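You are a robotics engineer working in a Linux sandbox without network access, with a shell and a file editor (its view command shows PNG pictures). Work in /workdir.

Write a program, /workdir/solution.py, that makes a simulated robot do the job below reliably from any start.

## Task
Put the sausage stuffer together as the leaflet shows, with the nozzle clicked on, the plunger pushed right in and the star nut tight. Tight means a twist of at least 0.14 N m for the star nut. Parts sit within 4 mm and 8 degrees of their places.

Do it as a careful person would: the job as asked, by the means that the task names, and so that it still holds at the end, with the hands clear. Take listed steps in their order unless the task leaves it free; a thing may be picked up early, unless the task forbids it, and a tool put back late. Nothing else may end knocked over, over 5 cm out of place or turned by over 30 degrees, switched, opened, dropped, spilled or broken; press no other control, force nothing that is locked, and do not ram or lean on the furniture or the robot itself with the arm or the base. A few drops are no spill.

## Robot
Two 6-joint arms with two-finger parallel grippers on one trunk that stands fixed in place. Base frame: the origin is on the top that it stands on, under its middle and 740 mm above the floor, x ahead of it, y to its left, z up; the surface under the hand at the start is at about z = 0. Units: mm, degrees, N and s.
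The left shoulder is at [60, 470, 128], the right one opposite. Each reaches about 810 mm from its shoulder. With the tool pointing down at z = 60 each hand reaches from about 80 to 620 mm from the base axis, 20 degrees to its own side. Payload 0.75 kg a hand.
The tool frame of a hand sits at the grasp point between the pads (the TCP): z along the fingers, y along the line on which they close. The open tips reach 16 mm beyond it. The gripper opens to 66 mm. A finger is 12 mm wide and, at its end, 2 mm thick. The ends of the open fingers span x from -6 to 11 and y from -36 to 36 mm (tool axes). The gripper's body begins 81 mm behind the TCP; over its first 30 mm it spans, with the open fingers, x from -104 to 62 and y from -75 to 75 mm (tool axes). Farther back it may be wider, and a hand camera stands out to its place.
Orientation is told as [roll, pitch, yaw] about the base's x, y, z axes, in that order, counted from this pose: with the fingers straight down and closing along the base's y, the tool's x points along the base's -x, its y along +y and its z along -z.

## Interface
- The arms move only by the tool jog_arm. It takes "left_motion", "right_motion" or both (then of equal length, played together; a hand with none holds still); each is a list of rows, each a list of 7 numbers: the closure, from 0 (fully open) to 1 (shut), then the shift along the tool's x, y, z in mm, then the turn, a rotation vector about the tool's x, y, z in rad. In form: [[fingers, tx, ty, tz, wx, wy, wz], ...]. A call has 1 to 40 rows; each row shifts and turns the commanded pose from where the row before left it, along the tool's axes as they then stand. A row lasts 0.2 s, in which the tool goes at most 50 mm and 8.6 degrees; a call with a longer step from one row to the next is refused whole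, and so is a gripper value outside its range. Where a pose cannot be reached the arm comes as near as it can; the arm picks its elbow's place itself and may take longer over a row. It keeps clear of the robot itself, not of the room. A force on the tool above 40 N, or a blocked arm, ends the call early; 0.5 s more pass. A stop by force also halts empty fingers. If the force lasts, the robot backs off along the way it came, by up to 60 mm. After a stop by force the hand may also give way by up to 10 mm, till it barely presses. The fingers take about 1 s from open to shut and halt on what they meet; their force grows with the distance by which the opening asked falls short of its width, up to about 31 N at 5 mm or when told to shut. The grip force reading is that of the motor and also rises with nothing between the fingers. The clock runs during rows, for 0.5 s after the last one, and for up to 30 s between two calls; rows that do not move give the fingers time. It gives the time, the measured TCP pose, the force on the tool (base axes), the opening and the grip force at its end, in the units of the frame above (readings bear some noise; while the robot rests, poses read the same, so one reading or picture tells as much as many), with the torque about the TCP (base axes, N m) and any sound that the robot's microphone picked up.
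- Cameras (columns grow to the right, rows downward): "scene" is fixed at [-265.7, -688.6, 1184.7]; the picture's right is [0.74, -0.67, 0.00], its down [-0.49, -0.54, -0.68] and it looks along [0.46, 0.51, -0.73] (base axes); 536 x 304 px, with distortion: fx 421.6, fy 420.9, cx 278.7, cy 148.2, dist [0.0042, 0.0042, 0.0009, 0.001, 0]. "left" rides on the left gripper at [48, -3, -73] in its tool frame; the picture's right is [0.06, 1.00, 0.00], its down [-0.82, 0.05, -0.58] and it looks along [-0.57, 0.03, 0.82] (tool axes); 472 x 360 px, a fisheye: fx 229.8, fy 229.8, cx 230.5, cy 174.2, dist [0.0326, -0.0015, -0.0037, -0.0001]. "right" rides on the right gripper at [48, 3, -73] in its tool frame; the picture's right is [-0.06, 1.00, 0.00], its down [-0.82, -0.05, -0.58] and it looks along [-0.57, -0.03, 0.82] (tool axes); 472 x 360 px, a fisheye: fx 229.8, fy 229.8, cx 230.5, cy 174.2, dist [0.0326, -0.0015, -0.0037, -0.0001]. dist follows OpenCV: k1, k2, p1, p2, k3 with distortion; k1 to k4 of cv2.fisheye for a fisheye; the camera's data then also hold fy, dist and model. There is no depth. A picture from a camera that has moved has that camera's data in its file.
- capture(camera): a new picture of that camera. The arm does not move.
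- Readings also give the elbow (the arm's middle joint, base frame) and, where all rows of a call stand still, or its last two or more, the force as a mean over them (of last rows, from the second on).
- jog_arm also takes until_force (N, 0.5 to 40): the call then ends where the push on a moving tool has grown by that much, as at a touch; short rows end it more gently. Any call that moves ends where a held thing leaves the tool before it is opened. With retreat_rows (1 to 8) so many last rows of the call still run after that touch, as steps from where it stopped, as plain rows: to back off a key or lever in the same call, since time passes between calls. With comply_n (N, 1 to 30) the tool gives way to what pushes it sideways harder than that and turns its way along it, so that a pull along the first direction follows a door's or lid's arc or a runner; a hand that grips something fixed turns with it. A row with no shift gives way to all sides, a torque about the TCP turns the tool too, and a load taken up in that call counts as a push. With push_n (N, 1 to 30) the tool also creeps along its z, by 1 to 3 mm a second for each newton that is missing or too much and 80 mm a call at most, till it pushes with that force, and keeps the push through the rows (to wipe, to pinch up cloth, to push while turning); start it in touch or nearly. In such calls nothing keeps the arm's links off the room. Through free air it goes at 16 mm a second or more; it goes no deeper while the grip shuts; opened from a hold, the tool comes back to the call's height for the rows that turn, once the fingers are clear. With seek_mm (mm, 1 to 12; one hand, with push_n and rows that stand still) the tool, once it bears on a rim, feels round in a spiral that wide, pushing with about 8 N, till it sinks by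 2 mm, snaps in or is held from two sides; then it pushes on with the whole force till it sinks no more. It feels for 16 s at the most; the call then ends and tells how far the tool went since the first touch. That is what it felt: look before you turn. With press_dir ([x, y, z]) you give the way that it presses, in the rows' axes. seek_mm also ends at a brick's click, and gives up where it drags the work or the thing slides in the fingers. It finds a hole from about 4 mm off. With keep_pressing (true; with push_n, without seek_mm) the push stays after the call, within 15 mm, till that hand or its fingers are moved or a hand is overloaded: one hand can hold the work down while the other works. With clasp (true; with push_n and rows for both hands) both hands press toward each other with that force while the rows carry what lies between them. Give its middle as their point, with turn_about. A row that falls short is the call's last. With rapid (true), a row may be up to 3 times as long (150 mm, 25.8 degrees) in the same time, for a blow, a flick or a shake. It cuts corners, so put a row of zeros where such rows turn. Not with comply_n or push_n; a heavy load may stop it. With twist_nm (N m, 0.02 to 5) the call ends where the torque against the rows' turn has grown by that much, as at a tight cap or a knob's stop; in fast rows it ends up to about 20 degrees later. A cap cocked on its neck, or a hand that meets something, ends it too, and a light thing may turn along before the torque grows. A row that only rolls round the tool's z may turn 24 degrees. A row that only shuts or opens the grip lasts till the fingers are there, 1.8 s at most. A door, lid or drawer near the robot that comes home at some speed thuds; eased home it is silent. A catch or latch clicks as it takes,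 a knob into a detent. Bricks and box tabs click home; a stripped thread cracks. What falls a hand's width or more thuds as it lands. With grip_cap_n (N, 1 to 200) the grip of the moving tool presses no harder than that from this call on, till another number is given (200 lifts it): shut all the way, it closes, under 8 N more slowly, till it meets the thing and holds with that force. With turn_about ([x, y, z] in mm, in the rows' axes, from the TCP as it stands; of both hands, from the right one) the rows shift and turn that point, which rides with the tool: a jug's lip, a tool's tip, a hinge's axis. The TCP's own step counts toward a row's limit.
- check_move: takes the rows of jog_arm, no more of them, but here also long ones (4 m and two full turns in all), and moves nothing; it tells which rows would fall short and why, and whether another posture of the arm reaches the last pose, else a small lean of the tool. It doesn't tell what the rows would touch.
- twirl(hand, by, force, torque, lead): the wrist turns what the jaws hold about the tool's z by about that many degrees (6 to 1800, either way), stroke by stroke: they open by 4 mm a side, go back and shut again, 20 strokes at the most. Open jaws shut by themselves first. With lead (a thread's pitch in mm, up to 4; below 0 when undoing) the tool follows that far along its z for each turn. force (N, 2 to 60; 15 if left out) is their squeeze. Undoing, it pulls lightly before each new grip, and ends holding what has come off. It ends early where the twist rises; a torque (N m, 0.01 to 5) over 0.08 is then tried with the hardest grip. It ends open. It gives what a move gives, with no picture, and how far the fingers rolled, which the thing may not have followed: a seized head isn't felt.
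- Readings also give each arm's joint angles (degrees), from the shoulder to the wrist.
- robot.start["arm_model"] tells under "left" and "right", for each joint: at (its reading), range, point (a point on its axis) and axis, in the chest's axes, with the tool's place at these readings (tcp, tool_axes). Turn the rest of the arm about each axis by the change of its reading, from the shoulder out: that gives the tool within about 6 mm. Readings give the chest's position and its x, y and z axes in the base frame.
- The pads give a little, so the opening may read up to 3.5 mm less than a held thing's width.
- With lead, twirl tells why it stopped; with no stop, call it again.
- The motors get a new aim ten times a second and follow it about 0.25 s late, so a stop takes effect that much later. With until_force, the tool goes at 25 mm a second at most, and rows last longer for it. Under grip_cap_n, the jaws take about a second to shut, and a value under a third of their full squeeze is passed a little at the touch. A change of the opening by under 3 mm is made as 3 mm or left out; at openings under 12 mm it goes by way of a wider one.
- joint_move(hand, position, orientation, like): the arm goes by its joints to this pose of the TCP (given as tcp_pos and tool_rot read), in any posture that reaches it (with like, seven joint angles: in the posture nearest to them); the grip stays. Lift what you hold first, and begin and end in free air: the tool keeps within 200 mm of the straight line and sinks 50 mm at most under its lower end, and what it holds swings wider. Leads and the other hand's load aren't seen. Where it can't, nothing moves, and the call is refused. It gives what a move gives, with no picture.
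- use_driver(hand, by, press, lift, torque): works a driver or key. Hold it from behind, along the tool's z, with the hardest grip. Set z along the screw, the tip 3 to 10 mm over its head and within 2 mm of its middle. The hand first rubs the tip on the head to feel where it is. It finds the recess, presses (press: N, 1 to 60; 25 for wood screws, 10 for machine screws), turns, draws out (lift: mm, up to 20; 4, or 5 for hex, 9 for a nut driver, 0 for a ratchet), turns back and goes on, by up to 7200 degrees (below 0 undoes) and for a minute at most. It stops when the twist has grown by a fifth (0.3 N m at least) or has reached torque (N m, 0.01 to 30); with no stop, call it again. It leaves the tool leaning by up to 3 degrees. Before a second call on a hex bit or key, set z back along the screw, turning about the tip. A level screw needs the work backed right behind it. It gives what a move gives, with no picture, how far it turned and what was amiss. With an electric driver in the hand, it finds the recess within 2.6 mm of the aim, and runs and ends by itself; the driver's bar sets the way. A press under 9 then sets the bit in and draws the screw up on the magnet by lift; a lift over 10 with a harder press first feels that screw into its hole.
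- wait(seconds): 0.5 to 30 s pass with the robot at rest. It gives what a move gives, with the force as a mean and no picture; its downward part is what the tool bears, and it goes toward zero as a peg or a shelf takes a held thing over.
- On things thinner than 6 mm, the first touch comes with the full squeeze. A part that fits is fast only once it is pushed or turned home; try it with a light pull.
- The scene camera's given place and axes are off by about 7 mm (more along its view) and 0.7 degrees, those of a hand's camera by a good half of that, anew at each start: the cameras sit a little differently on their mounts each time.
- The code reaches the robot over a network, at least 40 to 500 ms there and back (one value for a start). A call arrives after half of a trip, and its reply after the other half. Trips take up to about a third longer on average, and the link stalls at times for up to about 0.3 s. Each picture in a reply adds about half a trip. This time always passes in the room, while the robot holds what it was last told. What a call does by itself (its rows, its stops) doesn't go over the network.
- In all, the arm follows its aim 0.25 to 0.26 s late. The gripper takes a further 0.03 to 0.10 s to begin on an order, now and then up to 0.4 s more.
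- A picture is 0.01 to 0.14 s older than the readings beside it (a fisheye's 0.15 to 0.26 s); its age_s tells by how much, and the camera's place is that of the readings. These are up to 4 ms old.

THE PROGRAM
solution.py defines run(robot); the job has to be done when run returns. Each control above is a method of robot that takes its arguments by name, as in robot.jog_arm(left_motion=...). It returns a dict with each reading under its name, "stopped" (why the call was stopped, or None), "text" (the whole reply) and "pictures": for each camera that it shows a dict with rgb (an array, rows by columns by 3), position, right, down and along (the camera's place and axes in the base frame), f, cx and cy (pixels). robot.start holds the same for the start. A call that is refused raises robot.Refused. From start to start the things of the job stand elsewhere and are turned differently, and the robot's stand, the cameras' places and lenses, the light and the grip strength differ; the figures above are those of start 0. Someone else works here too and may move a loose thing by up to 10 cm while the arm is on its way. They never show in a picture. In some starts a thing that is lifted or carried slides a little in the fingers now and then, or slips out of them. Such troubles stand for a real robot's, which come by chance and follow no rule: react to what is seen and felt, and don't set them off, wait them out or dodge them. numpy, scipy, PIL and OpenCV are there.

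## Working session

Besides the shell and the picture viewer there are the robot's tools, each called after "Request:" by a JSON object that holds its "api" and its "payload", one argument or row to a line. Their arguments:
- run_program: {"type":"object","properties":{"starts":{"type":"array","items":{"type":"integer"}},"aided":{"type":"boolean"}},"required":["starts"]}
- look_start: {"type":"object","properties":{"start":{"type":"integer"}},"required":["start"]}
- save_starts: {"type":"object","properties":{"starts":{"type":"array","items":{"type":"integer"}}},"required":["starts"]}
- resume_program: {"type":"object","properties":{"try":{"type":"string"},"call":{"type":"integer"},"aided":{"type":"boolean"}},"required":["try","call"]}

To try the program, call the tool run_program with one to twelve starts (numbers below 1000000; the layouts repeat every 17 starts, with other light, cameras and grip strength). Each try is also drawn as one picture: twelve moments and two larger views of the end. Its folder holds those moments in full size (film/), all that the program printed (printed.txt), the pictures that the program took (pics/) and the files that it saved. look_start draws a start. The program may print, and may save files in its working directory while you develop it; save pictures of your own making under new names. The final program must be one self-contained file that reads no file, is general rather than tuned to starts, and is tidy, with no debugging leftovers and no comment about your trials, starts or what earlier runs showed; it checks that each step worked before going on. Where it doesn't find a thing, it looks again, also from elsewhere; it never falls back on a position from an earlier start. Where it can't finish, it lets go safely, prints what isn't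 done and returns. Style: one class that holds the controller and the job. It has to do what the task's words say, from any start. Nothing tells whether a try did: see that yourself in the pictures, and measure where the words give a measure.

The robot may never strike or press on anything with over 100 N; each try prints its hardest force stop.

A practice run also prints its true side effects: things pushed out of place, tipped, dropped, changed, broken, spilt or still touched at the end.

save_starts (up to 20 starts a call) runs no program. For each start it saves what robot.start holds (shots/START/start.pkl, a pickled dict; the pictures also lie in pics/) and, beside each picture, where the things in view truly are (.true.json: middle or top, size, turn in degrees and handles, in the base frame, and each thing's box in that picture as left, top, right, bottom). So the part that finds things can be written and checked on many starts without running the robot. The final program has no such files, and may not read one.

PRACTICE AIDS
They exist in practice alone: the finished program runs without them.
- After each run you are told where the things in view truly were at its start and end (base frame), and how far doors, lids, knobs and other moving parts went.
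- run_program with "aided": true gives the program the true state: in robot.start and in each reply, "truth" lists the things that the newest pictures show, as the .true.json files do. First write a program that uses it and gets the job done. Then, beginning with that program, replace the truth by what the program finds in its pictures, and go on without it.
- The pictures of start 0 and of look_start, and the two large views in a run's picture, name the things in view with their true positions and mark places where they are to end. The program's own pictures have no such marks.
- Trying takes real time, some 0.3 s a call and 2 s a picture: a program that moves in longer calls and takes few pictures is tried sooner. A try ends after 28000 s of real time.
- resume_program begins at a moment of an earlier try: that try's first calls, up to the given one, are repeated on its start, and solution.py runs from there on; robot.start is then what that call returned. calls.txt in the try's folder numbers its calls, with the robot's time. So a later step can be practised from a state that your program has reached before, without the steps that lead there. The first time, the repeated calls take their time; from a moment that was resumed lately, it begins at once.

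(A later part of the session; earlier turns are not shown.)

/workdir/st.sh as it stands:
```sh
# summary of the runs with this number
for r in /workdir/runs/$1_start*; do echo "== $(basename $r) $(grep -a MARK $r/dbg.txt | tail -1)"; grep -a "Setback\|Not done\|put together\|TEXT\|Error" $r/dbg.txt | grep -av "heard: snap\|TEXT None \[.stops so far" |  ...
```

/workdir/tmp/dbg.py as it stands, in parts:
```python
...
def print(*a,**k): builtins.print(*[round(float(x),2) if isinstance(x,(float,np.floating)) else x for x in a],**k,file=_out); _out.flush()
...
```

Request:
{"api": "run_program", "payload": {
  "starts": [102,31,32,33,38,39,41,47],
  "aided": true
}}

```text
start 102: the program ran to its end; ended at 1963 s after 1221 calls; force stops 0; side effects: none; picture: runs/072_start102/film.png
truly, at the start (base frame, mm): stuffer barrel middle [273.0, 259.0, 42.0], turned 10.0 degrees; plunger middle [308.0, -132.0, 33.0], turned -83.0 degrees; stuffer lever middle [570.0, -306.0, 8.0], turned -90.0 degrees; sausage nozzle middle [446.0, 379.0, 30.0], turned -141.0 degrees; star nut middle [448.0, 276.0, 11.0], turned 154.0 degrees; barrel rest middle [269.0, 260.0, 15.0], turned -80.0 degrees; plunger rest middle [307.0, -124.0, 14.0], turned -83.0 degrees; nozzle rest middle [444.0, 374.0, 13.0], turned -121.0 degrees; leaflet middle [703.0, 117.0, 133.0], turned -89.0 degrees; lever rest middle [561.0, -272.0, 8.0], turned 180.0 degrees
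truly, at the end (base frame, mm): stuffer barrel middle [419.0, 119.0, 68.0], turned -1.0 degrees; plunger middle [420.0, 55.0, 68.0], turned -89.0 degrees; stuffer lever middle [400.0, -20.0, 78.0], turned 144.0 degrees; sausage nozzle middle [419.0, 225.0, 68.0], turned -3.0 degrees; nozzle rest middle [444.0, 374.0, 13.0], turned -121.0 degrees; barrel rest middle [269.0, 260.0, 15.0], turned -80.0 degrees; lever rest middle [561.0, -272.0, 8.0], turned 180.0 degrees; plunger rest middle [304.0, -125.0, 14.0], turned -84.0 degrees

start 31: the program ran to its end; ended at 2737 s after 1552 calls; force stops 9, the hardest at 46 N; side effects: none; picture: runs/072_start31/film.png
truly, at the start (base frame, mm): stuffer barrel middle [262.0, 217.0, 42.0], turned 8.0 degrees; plunger middle [290.0, -119.0, 33.0], turned -95.0 degrees; stuffer lever middle [554.0, -242.0, 8.0], turned -91.0 degrees; sausage nozzle middle [446.0, 347.0, 30.0], turned -89.0 degrees; star nut middle [552.0, 217.0, 11.0], turned -127.0 degrees; plunger rest middle [291.0, -112.0, 14.0], turned -95.0 degrees; barrel rest middle [259.0, 218.0, 15.0], turned -82.0 degrees; lever rest middle [506.0, -268.0, 8.0], turned -179.0 degrees; nozzle rest middle [448.0, 342.0, 13.0], turned -69.0 degrees; leaflet middle [702.0, 117.0, 133.0], turned -92.0 degrees
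truly, at the end (base frame, mm): stuffer barrel middle [419.0, 119.0, 68.0], turned -1.0 degrees; plunger middle [420.0, 38.0, 69.0], turned -89.0 degrees; stuffer lever middle [390.0, -39.0, 77.0], turned 156.0 degrees; sausage nozzle middle [419.0, 225.0, 68.0], turned -3.0 degrees; star nut middle [490.0, -85.0, 93.0], turned -29.0 degrees; nozzle rest middle [448.0, 342.0, 13.0], turned -69.0 degrees; barrel rest middle [259.0, 218.0, 15.0], turned -82.0 degrees; lever rest middle [506.0, -268.0, 8.0], turned -179.0 degrees; plunger rest middle [290.0, -112.0, 14.0], turned -95.0 degrees

start 32: the program ran to its end; ended at 2332 s after 1249 calls; force stops 9, the hardest at 42 N; side effects: none; picture: runs/072_start32/film.png
truly, at the start (base frame, mm): stuffer barrel middle [192.0, 80.0, 42.0], turned -22.0 degrees; plunger middle [120.0, -192.0, 33.0], turned -66.0 degrees; stuffer lever middle [467.0, -201.0, 6.0], turned 87.0 degrees; sausage nozzle middle [136.0, 237.0, 30.0], turned -80.0 degrees; star nut middle [440.0, 162.0, 11.0], turned 42.0 degrees; barrel rest middle [189.0, 83.0, 15.0], turned -112.0 degrees; nozzle rest middle [138.0, 232.0, 13.0], turned -60.0 degrees; plunger rest middle [116.0, -185.0, 14.0], turned -66.0 degrees; lever rest middle [380.0, -390.0, 8.0], turned 180.0 degrees; leaflet middle [601.0, 15.0, 133.0], turned -90.0 degrees
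truly, at the end (base frame, mm): stuffer barrel middle [319.0, 19.0, 68.0], turned -1.0 degrees; plunger middle [320.0, -62.0, 69.0], turned -89.0 degrees; stuffer lever middle [290.0, -140.0, 77.0], turned 156.0 degrees; sausage nozzle middle [319.0, 125.0, 68.0], turned -4.0 degrees; star nut middle [390.0, -185.0, 93.0], turned 152.0 degrees; lever rest middle [380.0, -390.0, 8.0], turned 180.0 degrees; nozzle rest middle [138.0, 232.0, 13.0], turned -60.0 degrees; meat basin middle [580.0, 480.0, 36.0], turned -90.0 degrees; plunger rest middle [115.0, -186.0, 14.0], turned -67.0 degrees; barrel rest middle [191.0, 85.0, 15.0], turned -113.0 degrees

start 33: the program ran to its end; ended at 1881 s after 1265 calls; force stops 1, the hardest at 40 N; side effects: none; picture: runs/072_start33/film.png
truly, at the start (base frame, mm): stuffer barrel middle [198.0, 203.0, 42.0], turned 23.0 degrees; plunger middle [241.0, -41.0, 33.0], turned -67.0 degrees; stuffer lever middle [462.0, -177.0, 15.0], turned 37.0 degrees; sausage nozzle middle [298.0, 368.0, 30.0], turned -146.0 degrees; star nut middle [444.0, 368.0, 11.0], turned 71.0 degrees; nozzle rest middle [295.0, 363.0, 13.0], turned -126.0 degrees; barrel rest middle [194.0, 203.0, 15.0], turned -67.0 degrees; lever rest middle [472.0, -216.0, 8.0], turned 171.0 degrees
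truly, at the end (base frame, mm): stuffer barrel middle [419.0, 219.0, 68.0], turned -1.0 degrees; plunger middle [420.0, 158.0, 68.0], turned -89.0 degrees; stuffer lever middle [402.0, 81.0, 78.0], turned 144.0 degrees; sausage nozzle middle [419.0, 325.0, 68.0], turned -179.0 degrees; star nut middle [490.0, 15.0, 93.0], turned 148.0 degrees; nozzle rest middle [295.0, 363.0, 13.0], turned -126.0 degrees; barrel rest middle [195.0, 203.0, 15.0], turned -66.0 degrees; lever rest middle [472.0, -215.0, 8.0], turned 171.0 degrees

start 38: the program ran to its end; ended at 1858 s after 959 calls; force stops 0; side effects: none; picture: runs/072_start38/film.png
truly, at the start (base frame, mm): stuffer barrel middle [100.0, 159.0, 42.0], turned 22.0 degrees; plunger middle [123.0, -172.0, 33.0], turned -117.0 degrees; stuffer lever middle [393.0, -205.0, 6.0], turned -175.0 degrees; sausage nozzle middle [195.0, 370.0, 30.0], turned -108.0 degrees; star nut middle [376.0, 300.0, 11.0], turned 18.0 degrees; nozzle rest middle [195.0, 364.0, 13.0], turned -88.0 degrees; leaflet middle [608.0, 157.0, 133.0], turned -90.0 degrees; plunger rest middle [126.0, -165.0, 14.0], turned -117.0 degrees; barrel rest middle [96.0, 159.0, 15.0], turned -68.0 degrees; lever rest middle [380.0, -290.0, 8.0], turned 180.0 degrees
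truly, at the end (base frame, mm): stuffer barrel middle [319.0, 119.0, 68.0], turned -179.0 degrees; plunger middle [320.0, 58.0, 68.0], turned -89.0 degrees; stuffer lever middle [302.0, -19.0, 78.0], turned 143.0 degrees; sausage nozzle middle [319.0, 225.0, 68.0], turned -179.0 degrees; star nut middle [390.0, -85.0, 93.0], turned -141.0 degrees; nozzle rest middle [194.0, 363.0, 13.0], turned -93.0 degrees; lever rest middle [380.0, -290.0, 8.0], turned 180.0 degrees; meat basin middle [580.0, 580.0, 36.0], turned -90.0 degrees; plunger rest middle [126.0, -165.0, 14.0], turned -118.0 degrees; barrel rest middle [96.0, 160.0, 15.0], turned -68.0 degrees

start 39: the program ran to its end; ended at 3399 s after 1825 calls; force stops 0; side effects: none; picture: runs/072_start39/film.png
truly, at the start (base frame, mm): stuffer barrel middle [147.0, 215.0, 42.0], turned 33.0 degrees; plunger middle [250.0, -101.0, 33.0], turned -94.0 degrees; stuffer lever middle [415.0, -196.0, 8.0], turned 88.0 degrees; sausage nozzle middle [243.0, 424.0, 30.0], turned -145.0 degrees; star nut middle [377.0, 412.0, 11.0], turned -124.0 degrees; nozzle rest middle [239.0, 419.0, 13.0], turned -125.0 degrees; leaflet middle [589.0, 257.0, 133.0], turned -82.0 degrees; barrel rest middle [143.0, 215.0, 15.0], turned -57.0 degrees; meat basin middle [630.0, 630.0, 36.0], turned -90.0 degrees; lever rest middle [430.0, -240.0, 8.0], turned -180.0 degrees
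truly, at the end (base frame, mm): stuffer barrel middle [370.0, 169.0, 68.0], turned -1.0 degrees; plunger middle [370.0, 88.0, 69.0], turned -90.0 degrees; stuffer lever middle [339.0, 11.0, 77.0], turned 155.0 degrees; sausage nozzle middle [370.0, 275.0, 68.0], turned 180.0 degrees; star nut middle [440.0, -35.0, 93.0], turned 40.0 degrees; nozzle rest middle [238.0, 419.0, 13.0], turned -130.0 degrees; lever rest middle [430.0, -240.0, 8.0], turned 180.0 degrees; barrel rest middle [143.0, 215.0, 15.0], turned -57.0 degrees; leaflet middle [589.0, 257.0, 133.0], turned -82.0 degrees; plunger rest middle [250.0, -94.0, 14.0], turned -94.0 degrees

start 41: the program ran to its end; ended at 2663 s after 1575 calls; force stops 0; side effects: none; picture: runs/072_start41/film.png
truly, at the start (base frame, mm): stuffer barrel middle [227.0, 212.0, 42.0], turned 33.0 degrees; plunger middle [199.0, -20.0, 33.0], turned -66.0 degrees; stuffer lever middle [431.0, -126.0, 6.0], turned -136.0 degrees; sausage nozzle middle [463.0, 399.0, 30.0], turned -146.0 degrees; star nut middle [547.0, 420.0, 11.0], turned -43.0 degrees; nozzle rest middle [460.0, 395.0, 13.0], turned -126.0 degrees; barrel rest middle [223.0, 212.0, 15.0], turned -57.0 degrees; leaflet middle [649.0, 166.0, 133.0], turned -92.0 degrees
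truly, at the end (base frame, mm): stuffer barrel middle [419.0, 219.0, 68.0], turned -1.0 degrees; plunger middle [420.0, 137.0, 69.0], turned -89.0 degrees; stuffer lever middle [389.0, 61.0, 77.0], turned 155.0 degrees; sausage nozzle middle [419.0, 325.0, 67.0], turned 0.0 degrees; star nut middle [490.0, 15.0, 93.0], turned -112.0 degrees; nozzle rest middle [460.0, 394.0, 13.0], turned -124.0 degrees; barrel rest middle [223.0, 212.0, 15.0], turned -57.0 degrees; lever rest middle [485.0, -195.0, 8.0], turned -178.0 degrees

start 47: the program ran to its end; ended at 1718 s after 938 calls; force stops 0; side effects: none; picture: runs/072_start47/film.png
truly, at the start (base frame, mm): stuffer barrel middle [168.0, 149.0, 42.0], turned 14.0 degrees; plunger middle [204.0, -159.0, 33.0], turned -117.0 degrees; stuffer lever middle [454.0, -303.0, 8.0], turned -104.0 degrees; sausage nozzle middle [329.0, 360.0, 30.0], turned -129.0 degrees; star nut middle [366.0, 203.0, 11.0], turned 171.0 degrees; plunger rest middle [208.0, -152.0, 14.0], turned -117.0 degrees; barrel rest middle [164.0, 150.0, 15.0], turned -76.0 degrees; leaflet middle [617.0, 65.0, 133.0], turned -96.0 degrees; lever rest middle [418.0, -291.0, 8.0], turned 172.0 degrees; nozzle rest middle [327.0, 355.0, 13.0], turned -109.0 degrees
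truly, at the end (base frame, mm): stuffer barrel middle [371.0, 69.0, 68.0], turned -1.0 degrees; plunger middle [371.0, 9.0, 68.0], turned -90.0 degrees; stuffer lever middle [352.0, -69.0, 78.0], turned 143.0 degrees; sausage nozzle middle [371.0, 175.0, 68.0], turned -1.0 degrees; star nut middle [440.0, -135.0, 93.0], turned 29.0 degrees; nozzle rest middle [327.0, 355.0, 13.0], turned -109.0 degrees; lever rest middle [418.0, -291.0, 8.0], turned 172.0 degrees; plunger rest middle [208.0, -152.0, 14.0], turned -117.0 degrees; barrel rest middle [164.0, 151.0, 15.0], turned -76.0 degrees; meat basin middle [630.0, 530.0, 36.0], turned -90.0 degrees
```

```bash
cd /workdir; sh st.sh 072 160 | uniq -c | cut -c1-200; for s in 31 39; do echo == $s; awk '/INJECT out/{f=1} f' runs/072_start$s/dbg.txt | grep -v "stops so far" | grep -v "aim \|route\|base#" | cut -c1-200 | head -40; done
```

```text
      1 == 072_start102 MARK check_lever2 call 1220 t=1957
      1 Setback while seating the barrel: the barrel jams in the cradles
      1 Setback while moving the nut aside: the nut has moved
      1 Setback INJECT out 12
      1 Setback while checking lever and plunger again: the plunger does not sit in its place
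      1 The stuffer is put together.
      1 == 072_start31 MARK check_nozzle2 call 1217 t=2125
      1 Setback while seating the barrel: the barrel's collar rests on the cradle
      1 Setback while seating the barrel: the barrel jams in the cradles
      1 Setback while putting the lever on: the lever has moved
      1 Setback INJECT out 60
      1 Setback while checking lever and plunger again: the lever does not sit in its place
      1  [1266] TEXT stopped in row 14 (right hand): the force on the tool passed its limit at 40 N (the readings are from after the stop); the commanded pose is now th
      1 Setback while checking lever and plunger again: stopped in row 14 (right hand): the force on the tool passed its limit at 40 N (the readings are from after the 
      1  [1304] TEXT stopped in row 6 (right hand): the force on the tool passed its limit at 42 N (the readings are from after the stop); the commanded pose is now the
      1 Setback while checking lever and plunger again: stopped in row 6 (right hand): the force on the tool passed its limit at 42 N (the readings are from after the s
      1  [1347] TEXT stopped in row 7 (right hand): the force on the tool passed its limit at 41 N (the readings are from after the stop); the commanded pose is now the
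      1 Setback while checking lever and plunger again: stopped in row 7 (right hand): the force on the tool passed its limit at 41 N (the readings are from after the s
      1  [1385] TEXT stopped in row 7 (right hand): the force on the tool passed its limit at 40 N (the readings are from after the stop); the commanded pose is now the
      1 Setback while checking lever and plunger again: stopped in row 7 (right hand): the force on the tool passed its limit at 40 N (the readings are from after the s
      1  [1416] TEXT stopped in row 7 (right hand): the force on the tool passed its limit at 46 N (the readings are from after the stop); the commanded pose is now the
      1 Setback while checking lever and plunger again: stopped in row 7 (right hand): the force on the tool passed its limit at 46 N (the readings are from after the s
      1  [1450] TEXT stopped in row 7 (right hand): the force on the tool passed its limit at 41 N (the readings are from after the stop); the commanded pose is now the
      1 Setback while checking lever and plunger again: stopped in row 7 (right hand): the force on the tool passed its limit at 41 N (the readings are from after the s
      1  [1482] TEXT stopped in row 7 (right hand): the force on the tool passed its limit at 41 N (the readings are from after the stop); the commanded pose is now the
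      1 Setback while checking lever and plunger again: stopped in row 7 (right hand): the force on the tool passed its limit at 41 N (the readings are from after the s
      1  [1513] TEXT stopped in row 7 (right hand): the force on the tool passed its limit at 40 N (the readings are from after the stop); the commanded pose is now the
      1 Setback while checking lever and plunger again: stopped in row 7 (right hand): the force on the tool passed its limit at 40 N (the readings are from after the s
      1  [1545] TEXT stopped in row 7 (right hand): the force on the tool passed its limit at 42 N (the readings are from after the stop); the commanded pose is now the
      1 Setback while checking lever and plunger again: stopped in row 7 (right hand): the force on the tool passed its limit at 42 N (the readings are from after the s
      1 Not done: checking lever and plunger again
      1 == 072_start32 MARK check_nozzle2 call 957 t=1768
      1 Setback while moving the nut aside: the nut has moved
      1 Setback INJECT out 60
      1 Setback while checking lever and plunger again: the lever does not sit in its place
      1  [999] TEXT stopped in row 27 (right hand): the force on the tool passed its limit at 40 N (the readings are from after the stop); the commanded pose is now the
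      1 Setback while checking lever and plunger again: stopped in row 27 (right hand): the force on the tool passed its limit at 40 N (the readings are from after the 
      1  [1029] TEXT stopped in row 8 (right hand): the force on the tool passed its limit at 40 N (the readings are from after the stop); the commanded pose is now the
      1 Setback while checking lever and plunger again: stopped in row 8 (right hand): the force on the tool passed its limit at 40 N (the readings are from after the s
      1  [1056] TEXT stopped in row 8 (right hand): the force on the tool passed its limit at 40 N (the readings are from after the stop); the commanded pose is now the
      1 Setback while checking lever and plunger again: stopped in row 8 (right hand): the force on the tool passed its limit at 40 N (the readings are from after the s
      1  [1091] TEXT stopped in row 8 (right hand): the force on the tool passed its limit at 40 N (the readings are from after the stop); the commanded pose is now the
      1 Setback while checking lever and plunger again: stopped in row 8 (right hand): the force on the tool passed its limit at 40 N (the readings are from after the s
      1  [1126] TEXT stopped in row 8 (right hand): the force on the tool passed its limit at 42 N (the readings are from after the stop); the commanded pose is now the
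      1 Setback while checking lever and plunger again: stopped in row 8 (right hand): the force on the tool passed its limit at 42 N (the readings are from after the s
      1  [1158] TEXT stopped in row 8 (right hand): the force on the tool passed its limit at 40 N (the readings are from after the stop); the commanded pose is now the
      1 Setback while checking lever and plunger again: stopped in row 8 (right hand): the force on the tool passed its limit at 40 N (the readings are from after the s
      1  [1187] TEXT stopped in row 8 (right hand): the force on the tool passed its limit at 40 N (the readings are from after the stop); the commanded pose is now the
      1 Setback while checking lever and plunger again: stopped in row 8 (right hand): the force on the tool passed its limit at 40 N (the readings are from after the s
      1  [1213] TEXT stopped in row 8 (right hand): the force on the tool passed its limit at 40 N (the readings are from after the stop); the commanded pose is now the
      1 Setback while checking lever and plunger again: stopped in row 8 (right hand): the force on the tool passed its limit at 40 N (the readings are from after the s
      1  [1242] TEXT stopped in row 8 (right hand): the force on the tool passed its limit at 40 N (the readings are from after the stop); the commanded pose is now the
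      1 Setback while checking lever and plunger again: stopped in row 8 (right hand): the force on the tool passed its limit at 40 N (the readings are from after the s
      1 Not done: checking lever and plunger again
      1 == 072_start33 MARK check_lever2 call 1264 t=1875
      1 Setback while tightening the nut: the lever is not between the fingers
      1  [918] TEXT stopped in row 15 (left hand): the force on the tool passed its limit at 40 N (the readings are from after the stop); the commanded pose is now the 
      1 Setback while tightening the nut: stopped in row 15 (left hand): the force on the tool passed its limit at 40 N (the readings are from after the stop); the comm
      1 Setback INJECT out 60
      1 Setback while checking lever and plunger again: the lever does not sit in its place
      4 Setback while checking lever and plunger again: the plunger does not sit in its place
      1 The stuffer is put together.
      1 == 072_start38 MARK check_lever2 call 958 t=1851
      1  [874] TEXT None ["right hand out of reach, approached as far as the arm can: row 1 (row 1: the arm can't take that pose from this posture; short by 0.0 mm and 
      1 Setback INJECT out 12
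      1 The stuffer is put together.
      1 == 072_start39 MARK check_nozzle2 call 1270 t=2263
      1  [92] TEXT stopped in row 6 (left hand): the held thing left the tool; the commanded pose is now the measured one ['stopped in row 6 (left hand): the held thing
      1 Setback while seating the barrel: stopped in row 6 (left hand): the held thing left the tool; the commanded pose is now the measured one
      1  [349] TEXT stopped in row 6 (right hand): the held thing left the tool; the commanded pose is now the measured one ['heard: thud', 'stopped in row 6 (right han
      1 Setback while putting the plunger in: stopped in row 6 (right hand): the held thing left the tool; the commanded pose is now the measured one
      1  [1228] TEXT None ["right hand out of reach, approached as far as the arm can: row 1 (row 1: the arm can't take that pose from this posture; short by 0.0 mm and
      1 Setback INJECT out 24
     10 Setback while checking lever and plunger again: the plunger does not sit in its place
      1 Not done: checking lever and plunger again
      1 == 072_start41 MARK check_nozzle2 call 1063 t=1739
      1  [150] TEXT stopped in row 7 (left hand): the held thing left the tool; the commanded pose is now the measured one ['heard: thud', 'stopped in row 7 (left hand)
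      1 Setback while clicking the nozzle on: stopped in row 7 (left hand): the held thing left the tool; the commanded pose is now the measured one
      1  [181] TEXT stopped in row 7 (left hand): the held thing left the tool; the commanded pose is now the measured one ['stopped in row 7 (left hand): the held thin
      1 Setback while clicking the nozzle on: stopped in row 7 (left hand): the held thing left the tool; the commanded pose is now the measured one
      1  [272] TEXT stopped in row 7 (right hand): the held thing left the tool; the commanded pose is now the measured one ['stopped in row 7 (right hand): the held th
      1 Setback while putting the plunger in: stopped in row 7 (right hand): the held thing left the tool; the commanded pose is now the measured one
      1 Setback while starting the nut: the fingers land on something by the nut
      1 Setback INJECT out 60
      1 Setback while checking lever and plunger again: the lever does not sit in its place
      4 Setback while checking lever and plunger again: the plunger does not sit in its place
      1 Setback while checking lever and plunger again: the fingers land on something by the lever
      4 Setback while checking lever and plunger again: the plunger does not sit in its place
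      1 Not done: checking lever and plunger again
      1 == 072_start47 MARK check_lever2 call 937 t=1712
      1 Setback INJECT out 12
      1 The stuffer is put together.
== 31
Setback INJECT out 60
MARK tighten_nut call 1214 t=2120
  part#175 s0.87 w80 l0.00 [419.8 125.4  67.6] ypr -89.5 0.2 -1.2 barrel [ 0.5  1.2 -0.4 -1.2 -0.1 -0.3]
  part#175 s0.95 w63 l0.00 [418.5 231.2  67.3] ypr -89.2 0.1 -0.1 nozzle [-0.7  1.4 -0.7 -0.1 -0.1 -0. ]
MARK check_nozzle2 call 1217 t=2125
  part#176,177 s0.62 w78 l0.00 [419.1  58.1  68.2] ypr -89.8 -0.7 -2.4 plunger [ 7.9 -0.4  0.8 -2.4  0.7 -0.6]
  part#176,177 s0.21 w85 l0.00 [400.4 -16.3  76.6] ypr 136.0 4.2 -5.4 lever [ -1.4  -6.   -1.7  -5.9  -3.6 -13.6]
  part#178,179 s0.24 w79 l0.00 [406.7 -28.1  49.5] ypr 143.1 -1.9 -3.6 lever [-12.8   0.9 -28.8  -3.5   2.1  -6.3]
Setback while checking lever and plunger again: the lever does not sit in its place
2178s [1242] sweep [17, 14, 18, 18, 19, 265, 260, 260, 104, 10, 8, 17, 10]
  part#180,181 s0.78 w136 l0.00 [419.3  27.4  67.8] ypr -90.0 -0.6 -0.2 plunger [38.7 -0.6  0.4 -0.2  0.6 -0.8]
  part#180,181 s0.87 w302 l0.00 [382.5 -56.7  76.5] ypr 169.4 -1.1 -1.1 lever [ 0.1 -2.5 -1.9 -1.1  1.1 -1.4]
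  spot#182 s0.97 w112 l0.84 [382.1 -56.5  77.6] ypr 169.3 -1.3 -1.1 lever
  spot#183 s0.96 w153 l0.86 [383.  -56.9  77.3] ypr 169.3 -1.0 -1.0 lever
  spot#184 s0.95 w164 l0.87 [382.8 -56.7  77.2] ypr 169.3 -1.1 -0.9 lever
2217s [1265] shut 23.5 25.0 [-0.7 -0.9  0.6  0.2 -0.1 -0.3]
Setback while checking lever and plunger again: stopped in row 14 (right hand): the force on the tool passed its limit at 40 N (the readings are from after the stop); the commanded pose is now the mea
2243s [1278] sweep [18, 194, 215, 221, 211, 167, 14, 16, 11, 12, 8, 8, 5]
  part#185,186 s0.77 w118 l0.00 [420.1  43.4  67.4] ypr -88.9 0.4 0.7 plunger [22.7  0.4  0.   0.7 -0.3  0.3]
  part#185,186 s0.76 w282 l0.00 [389.6 -32.7  76.5] ypr 156.1 -1.4 -1.9 lever [ 0.4 -3.4 -1.8 -1.9  1.4 -2.1]
  spot#187 s0.96 w120 l0.85 [389.6 -32.7  78.3] ypr 156.2 -1.1 -1.9 lever
  spot#188 s0.97 w139 l0.85 [389.5 -32.5  78.2] ypr 156.1 -1.1 -2.1 lever
  spot#189 s0.96 w151 l0.85 [389.4 -32.6  78. ] ypr 156.1 -0.9 -1.3 lever
2284s [1303] shut 23.5 25.1 [ 0.2  0.4 -0.6 -0.2 -0.1  0.1]
Setback while checking lever and plunger again: stopped in row 6 (right hand): the force on the tool passed its limit at 42 N (the readings are from after the stop); the commanded pose is now the meas
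2308s [1316] sweep [15, 19, 240, 237, 245, 184, 13, 10, 9, 7, 7, 22, 10]
  part#190,191 s0.82 w120 l0.00 [419.8  43.9  67.6] ypr -89.0 0.6 1.7 plunger [22.2  0.1  0.2  1.7 -0.6  0.2]
  part#190,191 s0.80 w299 l0.00 [389.8 -32.3  76.2] ypr 156.3 -1.1 -2.2 lever [ 0.4 -3.3 -2.1 -2.2  1.1 -1.7]
  spot#192 s0.96 w107 l0.84 [390.  -32.5  78.3] ypr 156.3 -1.2 -2.2 lever
  spot#193 s0.96 w123 l0.85 [389.9 -32.4  78. ] ypr 156.3 -1.2 -2.1 lever
  spot#194 s0.96 w135 l0.86 [389.8 -32.7  78. ] ypr 156.3 -1.1 -2.1 lever
2356s [1346] shut 23.5 25.0 [ 1.   0.5  0.6 -0.3 -0.1 -0.2]
Setback while checking lever and plunger again: stopped in row 7 (right hand): the force on the tool passed its limit at 41 N (the readings are from after the stop); the commanded pose is now the meas
2380s [1359] sweep [15, 18, 241, 234, 233, 206, 14, 16, 13, 5, 10, 21, 10]
  part#195,196 s0.78 w110 l0.00 [420.1  44.6  67.1] ypr -89.1 0.0 0.3 plunger [21.5  0.4 -0.3  0.4  0.   0.1]
  part#195,196 s0.81 w295 l0.00 [390.1 -32.3  76.4] ypr 156.8 -1.0 -2.2 lever [ 0.1 -2.4 -1.9 -2.3  1.  -0.7]
  spot#197 s0.95 w111 l0.85 [390.3 -32.2  78.3] ypr 156.8 -1.0 -2.2 lever
  spot#198 s0.96 w131 l0.85 [390.2 -32.3  77.8] ypr 156.7 -0.9 -2.1 lever
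  spot#199 s0.96 w143 l0.85 [390.  -32.3  78. ] ypr 156.7 -0.9 -1.9 lever
2422s [1384] shut 23.5 25.4 [ 1.   0.5  1.1 -0.1  0.1 -0.2]
== 39
Setback INJECT out 24
MARK tighten_nut call 1267 t=2258
  part#185 s0.81 w73 l0.00 [376.3 173.   67.1] ypr -90.2 0.2 -0.7 barrel [-0.   1.1 -0.3 -0.5 -0.  -0.3]
  part#185 s0.95 w62 l0.00 [376.1 278.8  67.4] ypr -89.5 -0.1 0.1 nozzle [-1.2  1.   0.2  0.2  0.3  0.4]
MARK check_nozzle2 call 1270 t=2263
  part#186,187 s0.74 w98 l0.00 [374.8  92.5  67.3] ypr -90.5 0.2 1.1 plunger [20.6 -0.5  0.3  1.2 -0.  -0.6]
  part#186,187 s0.23 w80 l0.00 [355.4  32.8  74. ] ypr 144.7 0.7 -0.7 lever [ -2.6 -22.9  -4.   -1.   -0.6 -12. ]
  part#188,189 s0.73 w263 l0.00 [345.1  12.6  75.6] ypr 157.3 -1.4 -1.2 lever [-1.1 -0.2 -2.6 -1.4  1.5  0.6]
  spot#190 s0.95 w110 l0.84 [344.5  10.9  77.4] ypr 157.7 -1.2 -1.1 lever
  spot#191 s0.95 w146 l0.85 [344.6  10.9  77. ] ypr 157.7 -1.1 -0.2 lever
  spot#192 s0.91 w156 l0.85 [344.5  11.   77.2] ypr 157.7 -0.7 -0.6 lever
2329s [1301] shut 23.6 28.2 [ 0.7 -0.  -0.1  0.4  0.  -0.2]
  part#193,194 s0.70 w93 l0.00 [375.2  92.4  66.5] ypr -90.4 0.1 0.9 plunger [20.7 -0.2 -0.5  1.1  0.1 -0.5]
  part#195,196 s0.70 w114 l0.00 [374.9  92.2  67.4] ypr -90.5 -0.2 -0.4 plunger [20.9 -0.5  0.5 -0.2  0.4 -0.6]
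Setback while checking lever and plunger again: the plunger does not sit in its place
2398s [1334] sweep [22, 161, 191, 196, 197, 154, 26, 16, 24, 15, 18, 11, 15]
  part#197,198 s0.82 w108 l0.00 [375.   92.3  67.5] ypr -90.6 0.0 0.5 plunger [20.8 -0.4  0.5  0.7  0.1 -0.7]
  part#197,198 s0.72 w270 l0.00 [344.7  14.9  76.4] ypr 155.2 -1.0 -0.1 lever [ 0.2 -2.5 -1.8 -0.3  1.1 -1.7]
  spot#199 s0.94 w135 l0.91 [344.3  13.9  76.8] ypr 155.5 -0.9 -0.1 lever
  spot#200 s0.93 w150 l0.91 [344.1  13.6  77. ] ypr 155.4 -0.9 -0.3 lever
  spot#201 s0.91 w157 l0.90 [344.1  13.6  77.1] ypr 155.4 -0.9 -0.7 lever
2436s [1352] shut 23.6 27.9 [ 0.5  0.1  0.2 -0.1 -0.1 -0.1]
  part#202,203 s0.72 w91 l0.00 [374.6  92.3  67.7] ypr -90.5 -0.1 -1.7 plunger [20.7 -0.8  0.7 -1.5  0.3 -0.6]
  part#204,205 s0.77 w104 l0.00 [374.9  92.2  67.5] ypr -90.5 -0.2 -0.7 plunger [20.8 -0.5  0.6 -0.5  0.4 -0.6]
Setback while checking lever and plunger again: the plunger does not sit in its place
2507s [1385] sweep [19, 23, 199, 196, 188, 153, 19, 14, 17, 28, 19, 31, 16]
  part#206,207 s0.82 w110 l0.00 [375.1  92.3  66.6] ypr -90.8 0.4 0.5 plunger [20.6 -0.2 -0.4  0.6 -0.3 -0.9]
  part#206,207 s0.73 w270 l0.00 [344.7  15.3  75.8] ypr 155.3 -0.9 -1.1 lever [ 0.4 -2.8 -2.3 -1.3  1.  -1.5]
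  spot#208 s0.96 w108 l0.85 [343.7  14.   77.3] ypr 155.5 -1.2 -1.2 lever
  spot#209 s0.94 w118 l0.86 [343.8  13.8  77.2] ypr 155.4 -1.0 -1.9 lever
  spot#210 s0.91 w150 l0.92 [344.2  13.6  77.1] ypr 155.5 -0.8 -1.9 lever
2542s [1401] shut 23.6 28.3 [ 0.1 -0.9  1.1  0.2  0.   0.3]
  part#211,212 s0.70 w103 l0.00 [374.6  92.9  67.1] ypr -90.2 -0.4 0.0 plunger [20.1 -0.7  0.2  0.2  0.6 -0.3]
  part#213,214 s0.69 w123 l0.00 [374.8  92.2  67.3] ypr -90.5 -0.3 -0.6 plunger [20.7 -0.5  0.4 -0.4  0.5 -0.6]
Setback while checking lever and plunger again: the plunger does not sit in its place
2616s [1435] sweep [37, 20, 184, 184, 181, 135, 20, 13, 13, 25, 25, 12, 17]
  part#215,216 s0.79 w102 l0.00 [375.1  92.8  66.9] ypr -90.5 -0.6 0.1 plunger [20.1 -0.1 -0.   0.3  0.8 -0.6]
  part#215,216 s0.72 w255 l0.00 [344.9  15.2  75.7] ypr 154.9 -1.7 -0.6 lever [ 0.2 -1.8 -2.4 -0.8  1.8 -1.4]
  spot#217 s0.95 w133 l0.92 [344.3  13.8  76.7] ypr 155.4 -1.1 -0.5 lever
  spot#218 s0.93 w148 l0.91 [344.4  13.7  77. ] ypr 155.4 -0.9 -0.7 lever
```

```bash
cd /workdir; for s in 102 38 47; do echo == $s; awk '/INJECT out/{f=1} f' runs/072_start$s/dbg.txt | grep -v "stops so far" | grep -v "aim \|route\|base#" | cut -c1-170 | head -24; done; python3 - <<'E'
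import re,glob,numpy as np
np.set_printoptions(suppress=True,precision=1,linewidth=200)
for f in sorted(glob.glob('runs/072*/dbg.txt')):
    t=open(f).read(); out=[]
    for k in('back','low','set','end'):
        a=np.array([[float(x) for x in m.split()] for m in re.findall(r'\] %s \[([^\]]*)\]'%k,t)])
        out.append('%s n%d xy%.1f z %.1f..%.1f'%(k,len(a),np.hypot(a[:,0],a[:,1]).max(),a[:,2].min(),a[:,2].max()))
    print(f[5:17],' | '.join(out), re.findall(r'stroke (\d+ [\d.]+)',t)[-3:])
E
grep -n "STIFFNESS =\|JOINT_PLAY =" src/*.py
```

```text
== 102
Setback INJECT out 12
MARK tighten_nut call 1107 t=1756
  part#161 s0.80 w84 l0.00 [418.9 119.3  67.7] ypr -90.1 -0.2 -0.4 barrel [-0.4 -0.4 -0.2 -0.4  0.2 -0.1]
  part#161 s0.93 w60 l0.00 [418.9 224.6  67.6] ypr -90.2 0.3 -0.2 nozzle [-1.1 -0.5 -0.3 -0.1 -0.3 -0.1]
MARK check_nozzle2 call 1110 t=1760
  part#162,163 s0.80 w102 l0.00 [418.4  52.1  67.5] ypr -90.3 -0.2 0.3 plunger [ 6.9 -0.8  0.2  0.4  0.2 -0.2]
  part#162,163 s0.74 w265 l0.00 [394.2 -24.   73.4] ypr 147.8 -2.3 -1.9 lever [ 2.2 -1.4 -4.8 -2.   2.3 -0. ]
  spot#164 s0.92 w129 l0.90 [396.2 -27.6  77.8] ypr 148.8 -0.2 -0.6 lever
  spot#165 s0.92 w145 l0.89 [396.3 -27.5  77.9] ypr 148.9 -0.1 -0.3 lever
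  spot#166 s0.89 w138 l0.89 [396.2 -27.5  77.8] ypr 148.8 -0.6 0.3 lever
1811s [1142] shut 23.5 33.3 [-1.3  2.4  0.7 -0.1  0.1 -0.2]
  part#167,168 s0.81 w99 l0.00 [418.7  52.8  67.2] ypr -89.9 -0.1 -1.2 plunger [ 6.2 -0.5  0.  -1.2  0.1  0.2]
  part#169,170 s0.85 w115 l0.00 [419.   52.7  67.3] ypr -89.8 0.1 -0.2 plunger [ 6.4 -0.2  0.  -0.2 -0.   0.3]
Setback while checking lever and plunger again: the plunger does not sit in its place
1870s [1175] sweep [195, 193, 192, 26, 20, 19, 8, 9, 10, 18, 8, 28, 10]
  part#171,172 s0.80 w94 l0.00 [419.9  52.9  66.7] ypr -90.4 -0.1 -0.1 plunger [ 6.2  0.7 -0.6 -0.1  0.2 -0.3]
  part#171,172 s0.75 w261 l0.00 [398.  -23.3  77. ] ypr 145.1 -0.9 -0.8 lever [-0.6 -2.1 -1.2 -0.9  1.  -1.9]
  spot#173 s0.92 w120 l0.77 [397.9 -24.9  77.4] ypr 145.8 0.0 -0.7 lever
  spot#174 s0.91 w126 l0.77 [398.  -25.3  77.9] ypr 145.8 0.2 -0.6 lever
  spot#175 s0.86 w139 l0.76 [398.2 -25.3  77.7] ypr 145.8 0.3 -0.5 lever
1912s [1198] shut 23.4 33.1 [-0.1  0.1  0.2 -0.2  0.1 -0.1]
  part#176,177 s0.87 w102 l0.00 [419.3  55.6  67.4] ypr -89.7 0.0 0.0 plunger [3.6 0.1 0.1 0.1 0.  0.4]
  part#178,179 s0.85 w109 l0.00 [419.2  55.8  67.2] ypr -89.5 0.1 0.0 plunger [ 3.4 -0.1 -0.1  0.1 -0.1  0.6]
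MARK check_lever2 call 1220 t=1957
== 38
Setback INJECT out 12
MARK tighten_nut call 912 t=1759
  part#133 s0.81 w69 l0.00 [320.9 120.9  67. ] ypr -90.3 0.5 -0.7 barrel [ 0.4 -0.2 -0.8 -0.7 -0.5 -0.5]
  part#133 s0.94 w59 l0.00 [320.1 227.1  67.8] ypr -89.1 -1.2 0.1 nozzle [-1.2 -0.6  0.1  0.   1.3  0.7]
MARK check_nozzle2 call 915 t=1770
  part#134,135 s0.80 w92 l0.00 [319.8  59.7  68.2] ypr -89.5 0.2 -1.0 plunger [ 1.7 -1.5  1.  -1.  -0.1  0.3]
  part#134,135 s0.71 w243 l0.00 [302.9 -17.9  77.4] ypr 144.7 0.2 -1.0 lever [-0.7 -2.3 -0.9 -1.  -0.2 -0.5]
  spot#136 s0.92 w117 l0.77 [302.6 -18.3  78.4] ypr 144.9 -0.3 -0.8 lever
  spot#137 s0.90 w135 l0.78 [302.7 -18.2  78.3] ypr 144.8 -0.5 -0.8 lever
  spot#138 s0.83 w138 l0.78 [302.9 -18.4  78.4] ypr 144.9 -0.2 -0.7 lever
1823s [945] shut 23.4 33.0 [-0.8 -1.6 -2.4 -0.2 -0.1  0.1]
  part#139,140 s0.81 w93 l0.00 [321.4  60.4  67.3] ypr -89.7 0.2 -0.3 plunger [ 1.   0.   0.1 -0.4 -0.1  0.1]
MARK check_lever2 call 958 t=1851
The stuffer is put together.
cpu 104.28 rss MB 402.05
== 47
Setback INJECT out 12
MARK tighten_nut call 895 t=1625
  part#129 s0.78 w71 l0.00 [368.8  72.1  67.5] ypr -89.8 0.2 -0.9 barrel [-0.2  1.  -0.  -0.8 -0.2 -0.3]
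  part#129 s0.94 w61 l0.00 [368.  177.6  67.4] ypr -89.4 -0.2 -0.1 nozzle [-1.1  1.2 -0.1  0.   0.3  0. ]
MARK check_nozzle2 call 899 t=1638
  part#130,131 s0.80 w98 l0.00 [368.2   2.7  66.8] ypr -90.4 0.3 -0.7 plunger [ 9.2 -0.2 -0.2 -0.6 -0.2 -0.9]
  part#130,131 s0.73 w259 l0.00 [343.6 -73.6  72.9] ypr 149.6 -2.0 -3.4 lever [ 1.5 -2.1 -5.1 -3.5  2.1 -0.4]
  spot#132 s0.93 w131 l0.77 [343.1 -78.   78. ] ypr 150.6 0.2 -2.2 lever
  spot#133 s0.92 w144 l0.78 [343.  -78.1  77.6] ypr 150.7 0.3 -2.1 lever
  spot#134 s0.89 w160 l0.79 [342.9 -78.   78. ] ypr 150.7 0.0 -0.9 lever
1684s [924] shut 23.4 32.6 [-1.2 -0.4 -0.7  0.1 -0.   0.1]
  part#135,136 s0.86 w95 l0.00 [368.7  11.   67.2] ypr -89.9 0.8 -0.2 plunger [ 1.   0.4  0.2 -0.1 -0.7 -0.5]
MARK check_lever2 call 937 t=1712
The stuffer is put together.
cpu 101.48 rss MB 413.83
072_start102 back n27 xy3.0 z 5.8..12.0 | low n27 xy2.7 z 0.7..5.4 | set n27 xy1.5 z -1.7..2.0 | end n27 xy3.2 z -2.7..1.4 ['24 0.06', '25 0.48', '26 0.57']
072_start31/ back n27 xy2.8 z 6.0..13.6 | low n27 xy2.4 z -1.5..4.6 | set n27 xy1.4 z -4.3..1.9 | end n27 xy2.3 z -4.5..1.0 ['24 0.03', '25 0.35', '26 0.48']
072_start32/ back n27 xy2.1 z 8.0..11.0 | low n27 xy1.9 z 0.7..3.5 | set n27 xy1.4 z -1.7..2.0 | end n27 xy2.2 z -2.7..0.9 ['24 0.07', '25 0.22', '26 0.36']
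072_start33/ back n32 xy3.1 z 4.3..12.3 | low n32 xy3.7 z -3.4..5.2 | set n32 xy1.4 z -2.0..1.9 | end n32 xy1.9 z -3.8..0.7 ['1 0.34', '0 0.37', '1 0.44']
072_start38/ back n27 xy3.0 z 7.1..11.5 | low n27 xy3.3 z -0.1..5.2 | set n27 xy1.4 z -1.9..1.4 | end n27 xy2.5 z -3.5..0.9 ['24 0.06', '25 0.39', '26 0.53']
072_start39/ back n27 xy4.4 z 5.7..15.5 | low n27 xy3.2 z -2.6..5.2 | set n27 xy1.4 z -1.8..1.9 | end n27 xy4.0 z -4.5..0.8 ['24 0.03', '25 0.5', '26 0.54']
072_start41/ back n28 xy3.0 z 4.7..13.7 | low n28 xy3.5 z -2.0..6.7 | set n28 xy1.5 z -2.0..1.8 | end n28 xy2.0 z -4.9..1.0 ['25 0.04', '26 0.35', '27 0.53']
072_start47/ back n27 xy1.7 z 8.5..11.9 | low n27 xy1.9 z 0.9..4.9 | set n27 xy1.4 z -1.0..1.9 | end n27 xy1.1 z -2.3..1.3 ['24 0.11', '25 0.27', '26 0.56']
src/d_arm.py:10:JOINT_PLAY = np.array([0.12, 0.55, 0.28, 0.12, 0.12, 0.12])    # how far friction holds a joint behind its aim
src/d_arm.py:11:STIFFNESS = np.array([1300, 4500, 4500, 1000, 2700, 170])    # N mm for each degree behind the aim
```

```bash
cd /workdir; ls *.sh; cat rs.sh 2>/dev/null; grep -l STATE *.sh tmp/*.py tmp/*.sh 2>/dev/null; grep -h "MARK t" runs/072_start{102,31,32,39,41}/dbg.txt
```

```text
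at.sh
lg.sh
mk.sh
st.sh
tmp/dbg.py
tmp/emb.py
tmp/state.py
MARK tight call 1071 t=1706
MARK tighten_nut call 1107 t=1756
MARK tight call 1185 t=2062
MARK tighten_nut call 1214 t=2120
MARK tight call 928 t=1708
MARK tighten_nut call 952 t=1751
MARK tight call 1232 t=2201
MARK tighten_nut call 1267 t=2258
MARK tight call 1030 t=1691
MARK tighten_nut call 1060 t=1735
```

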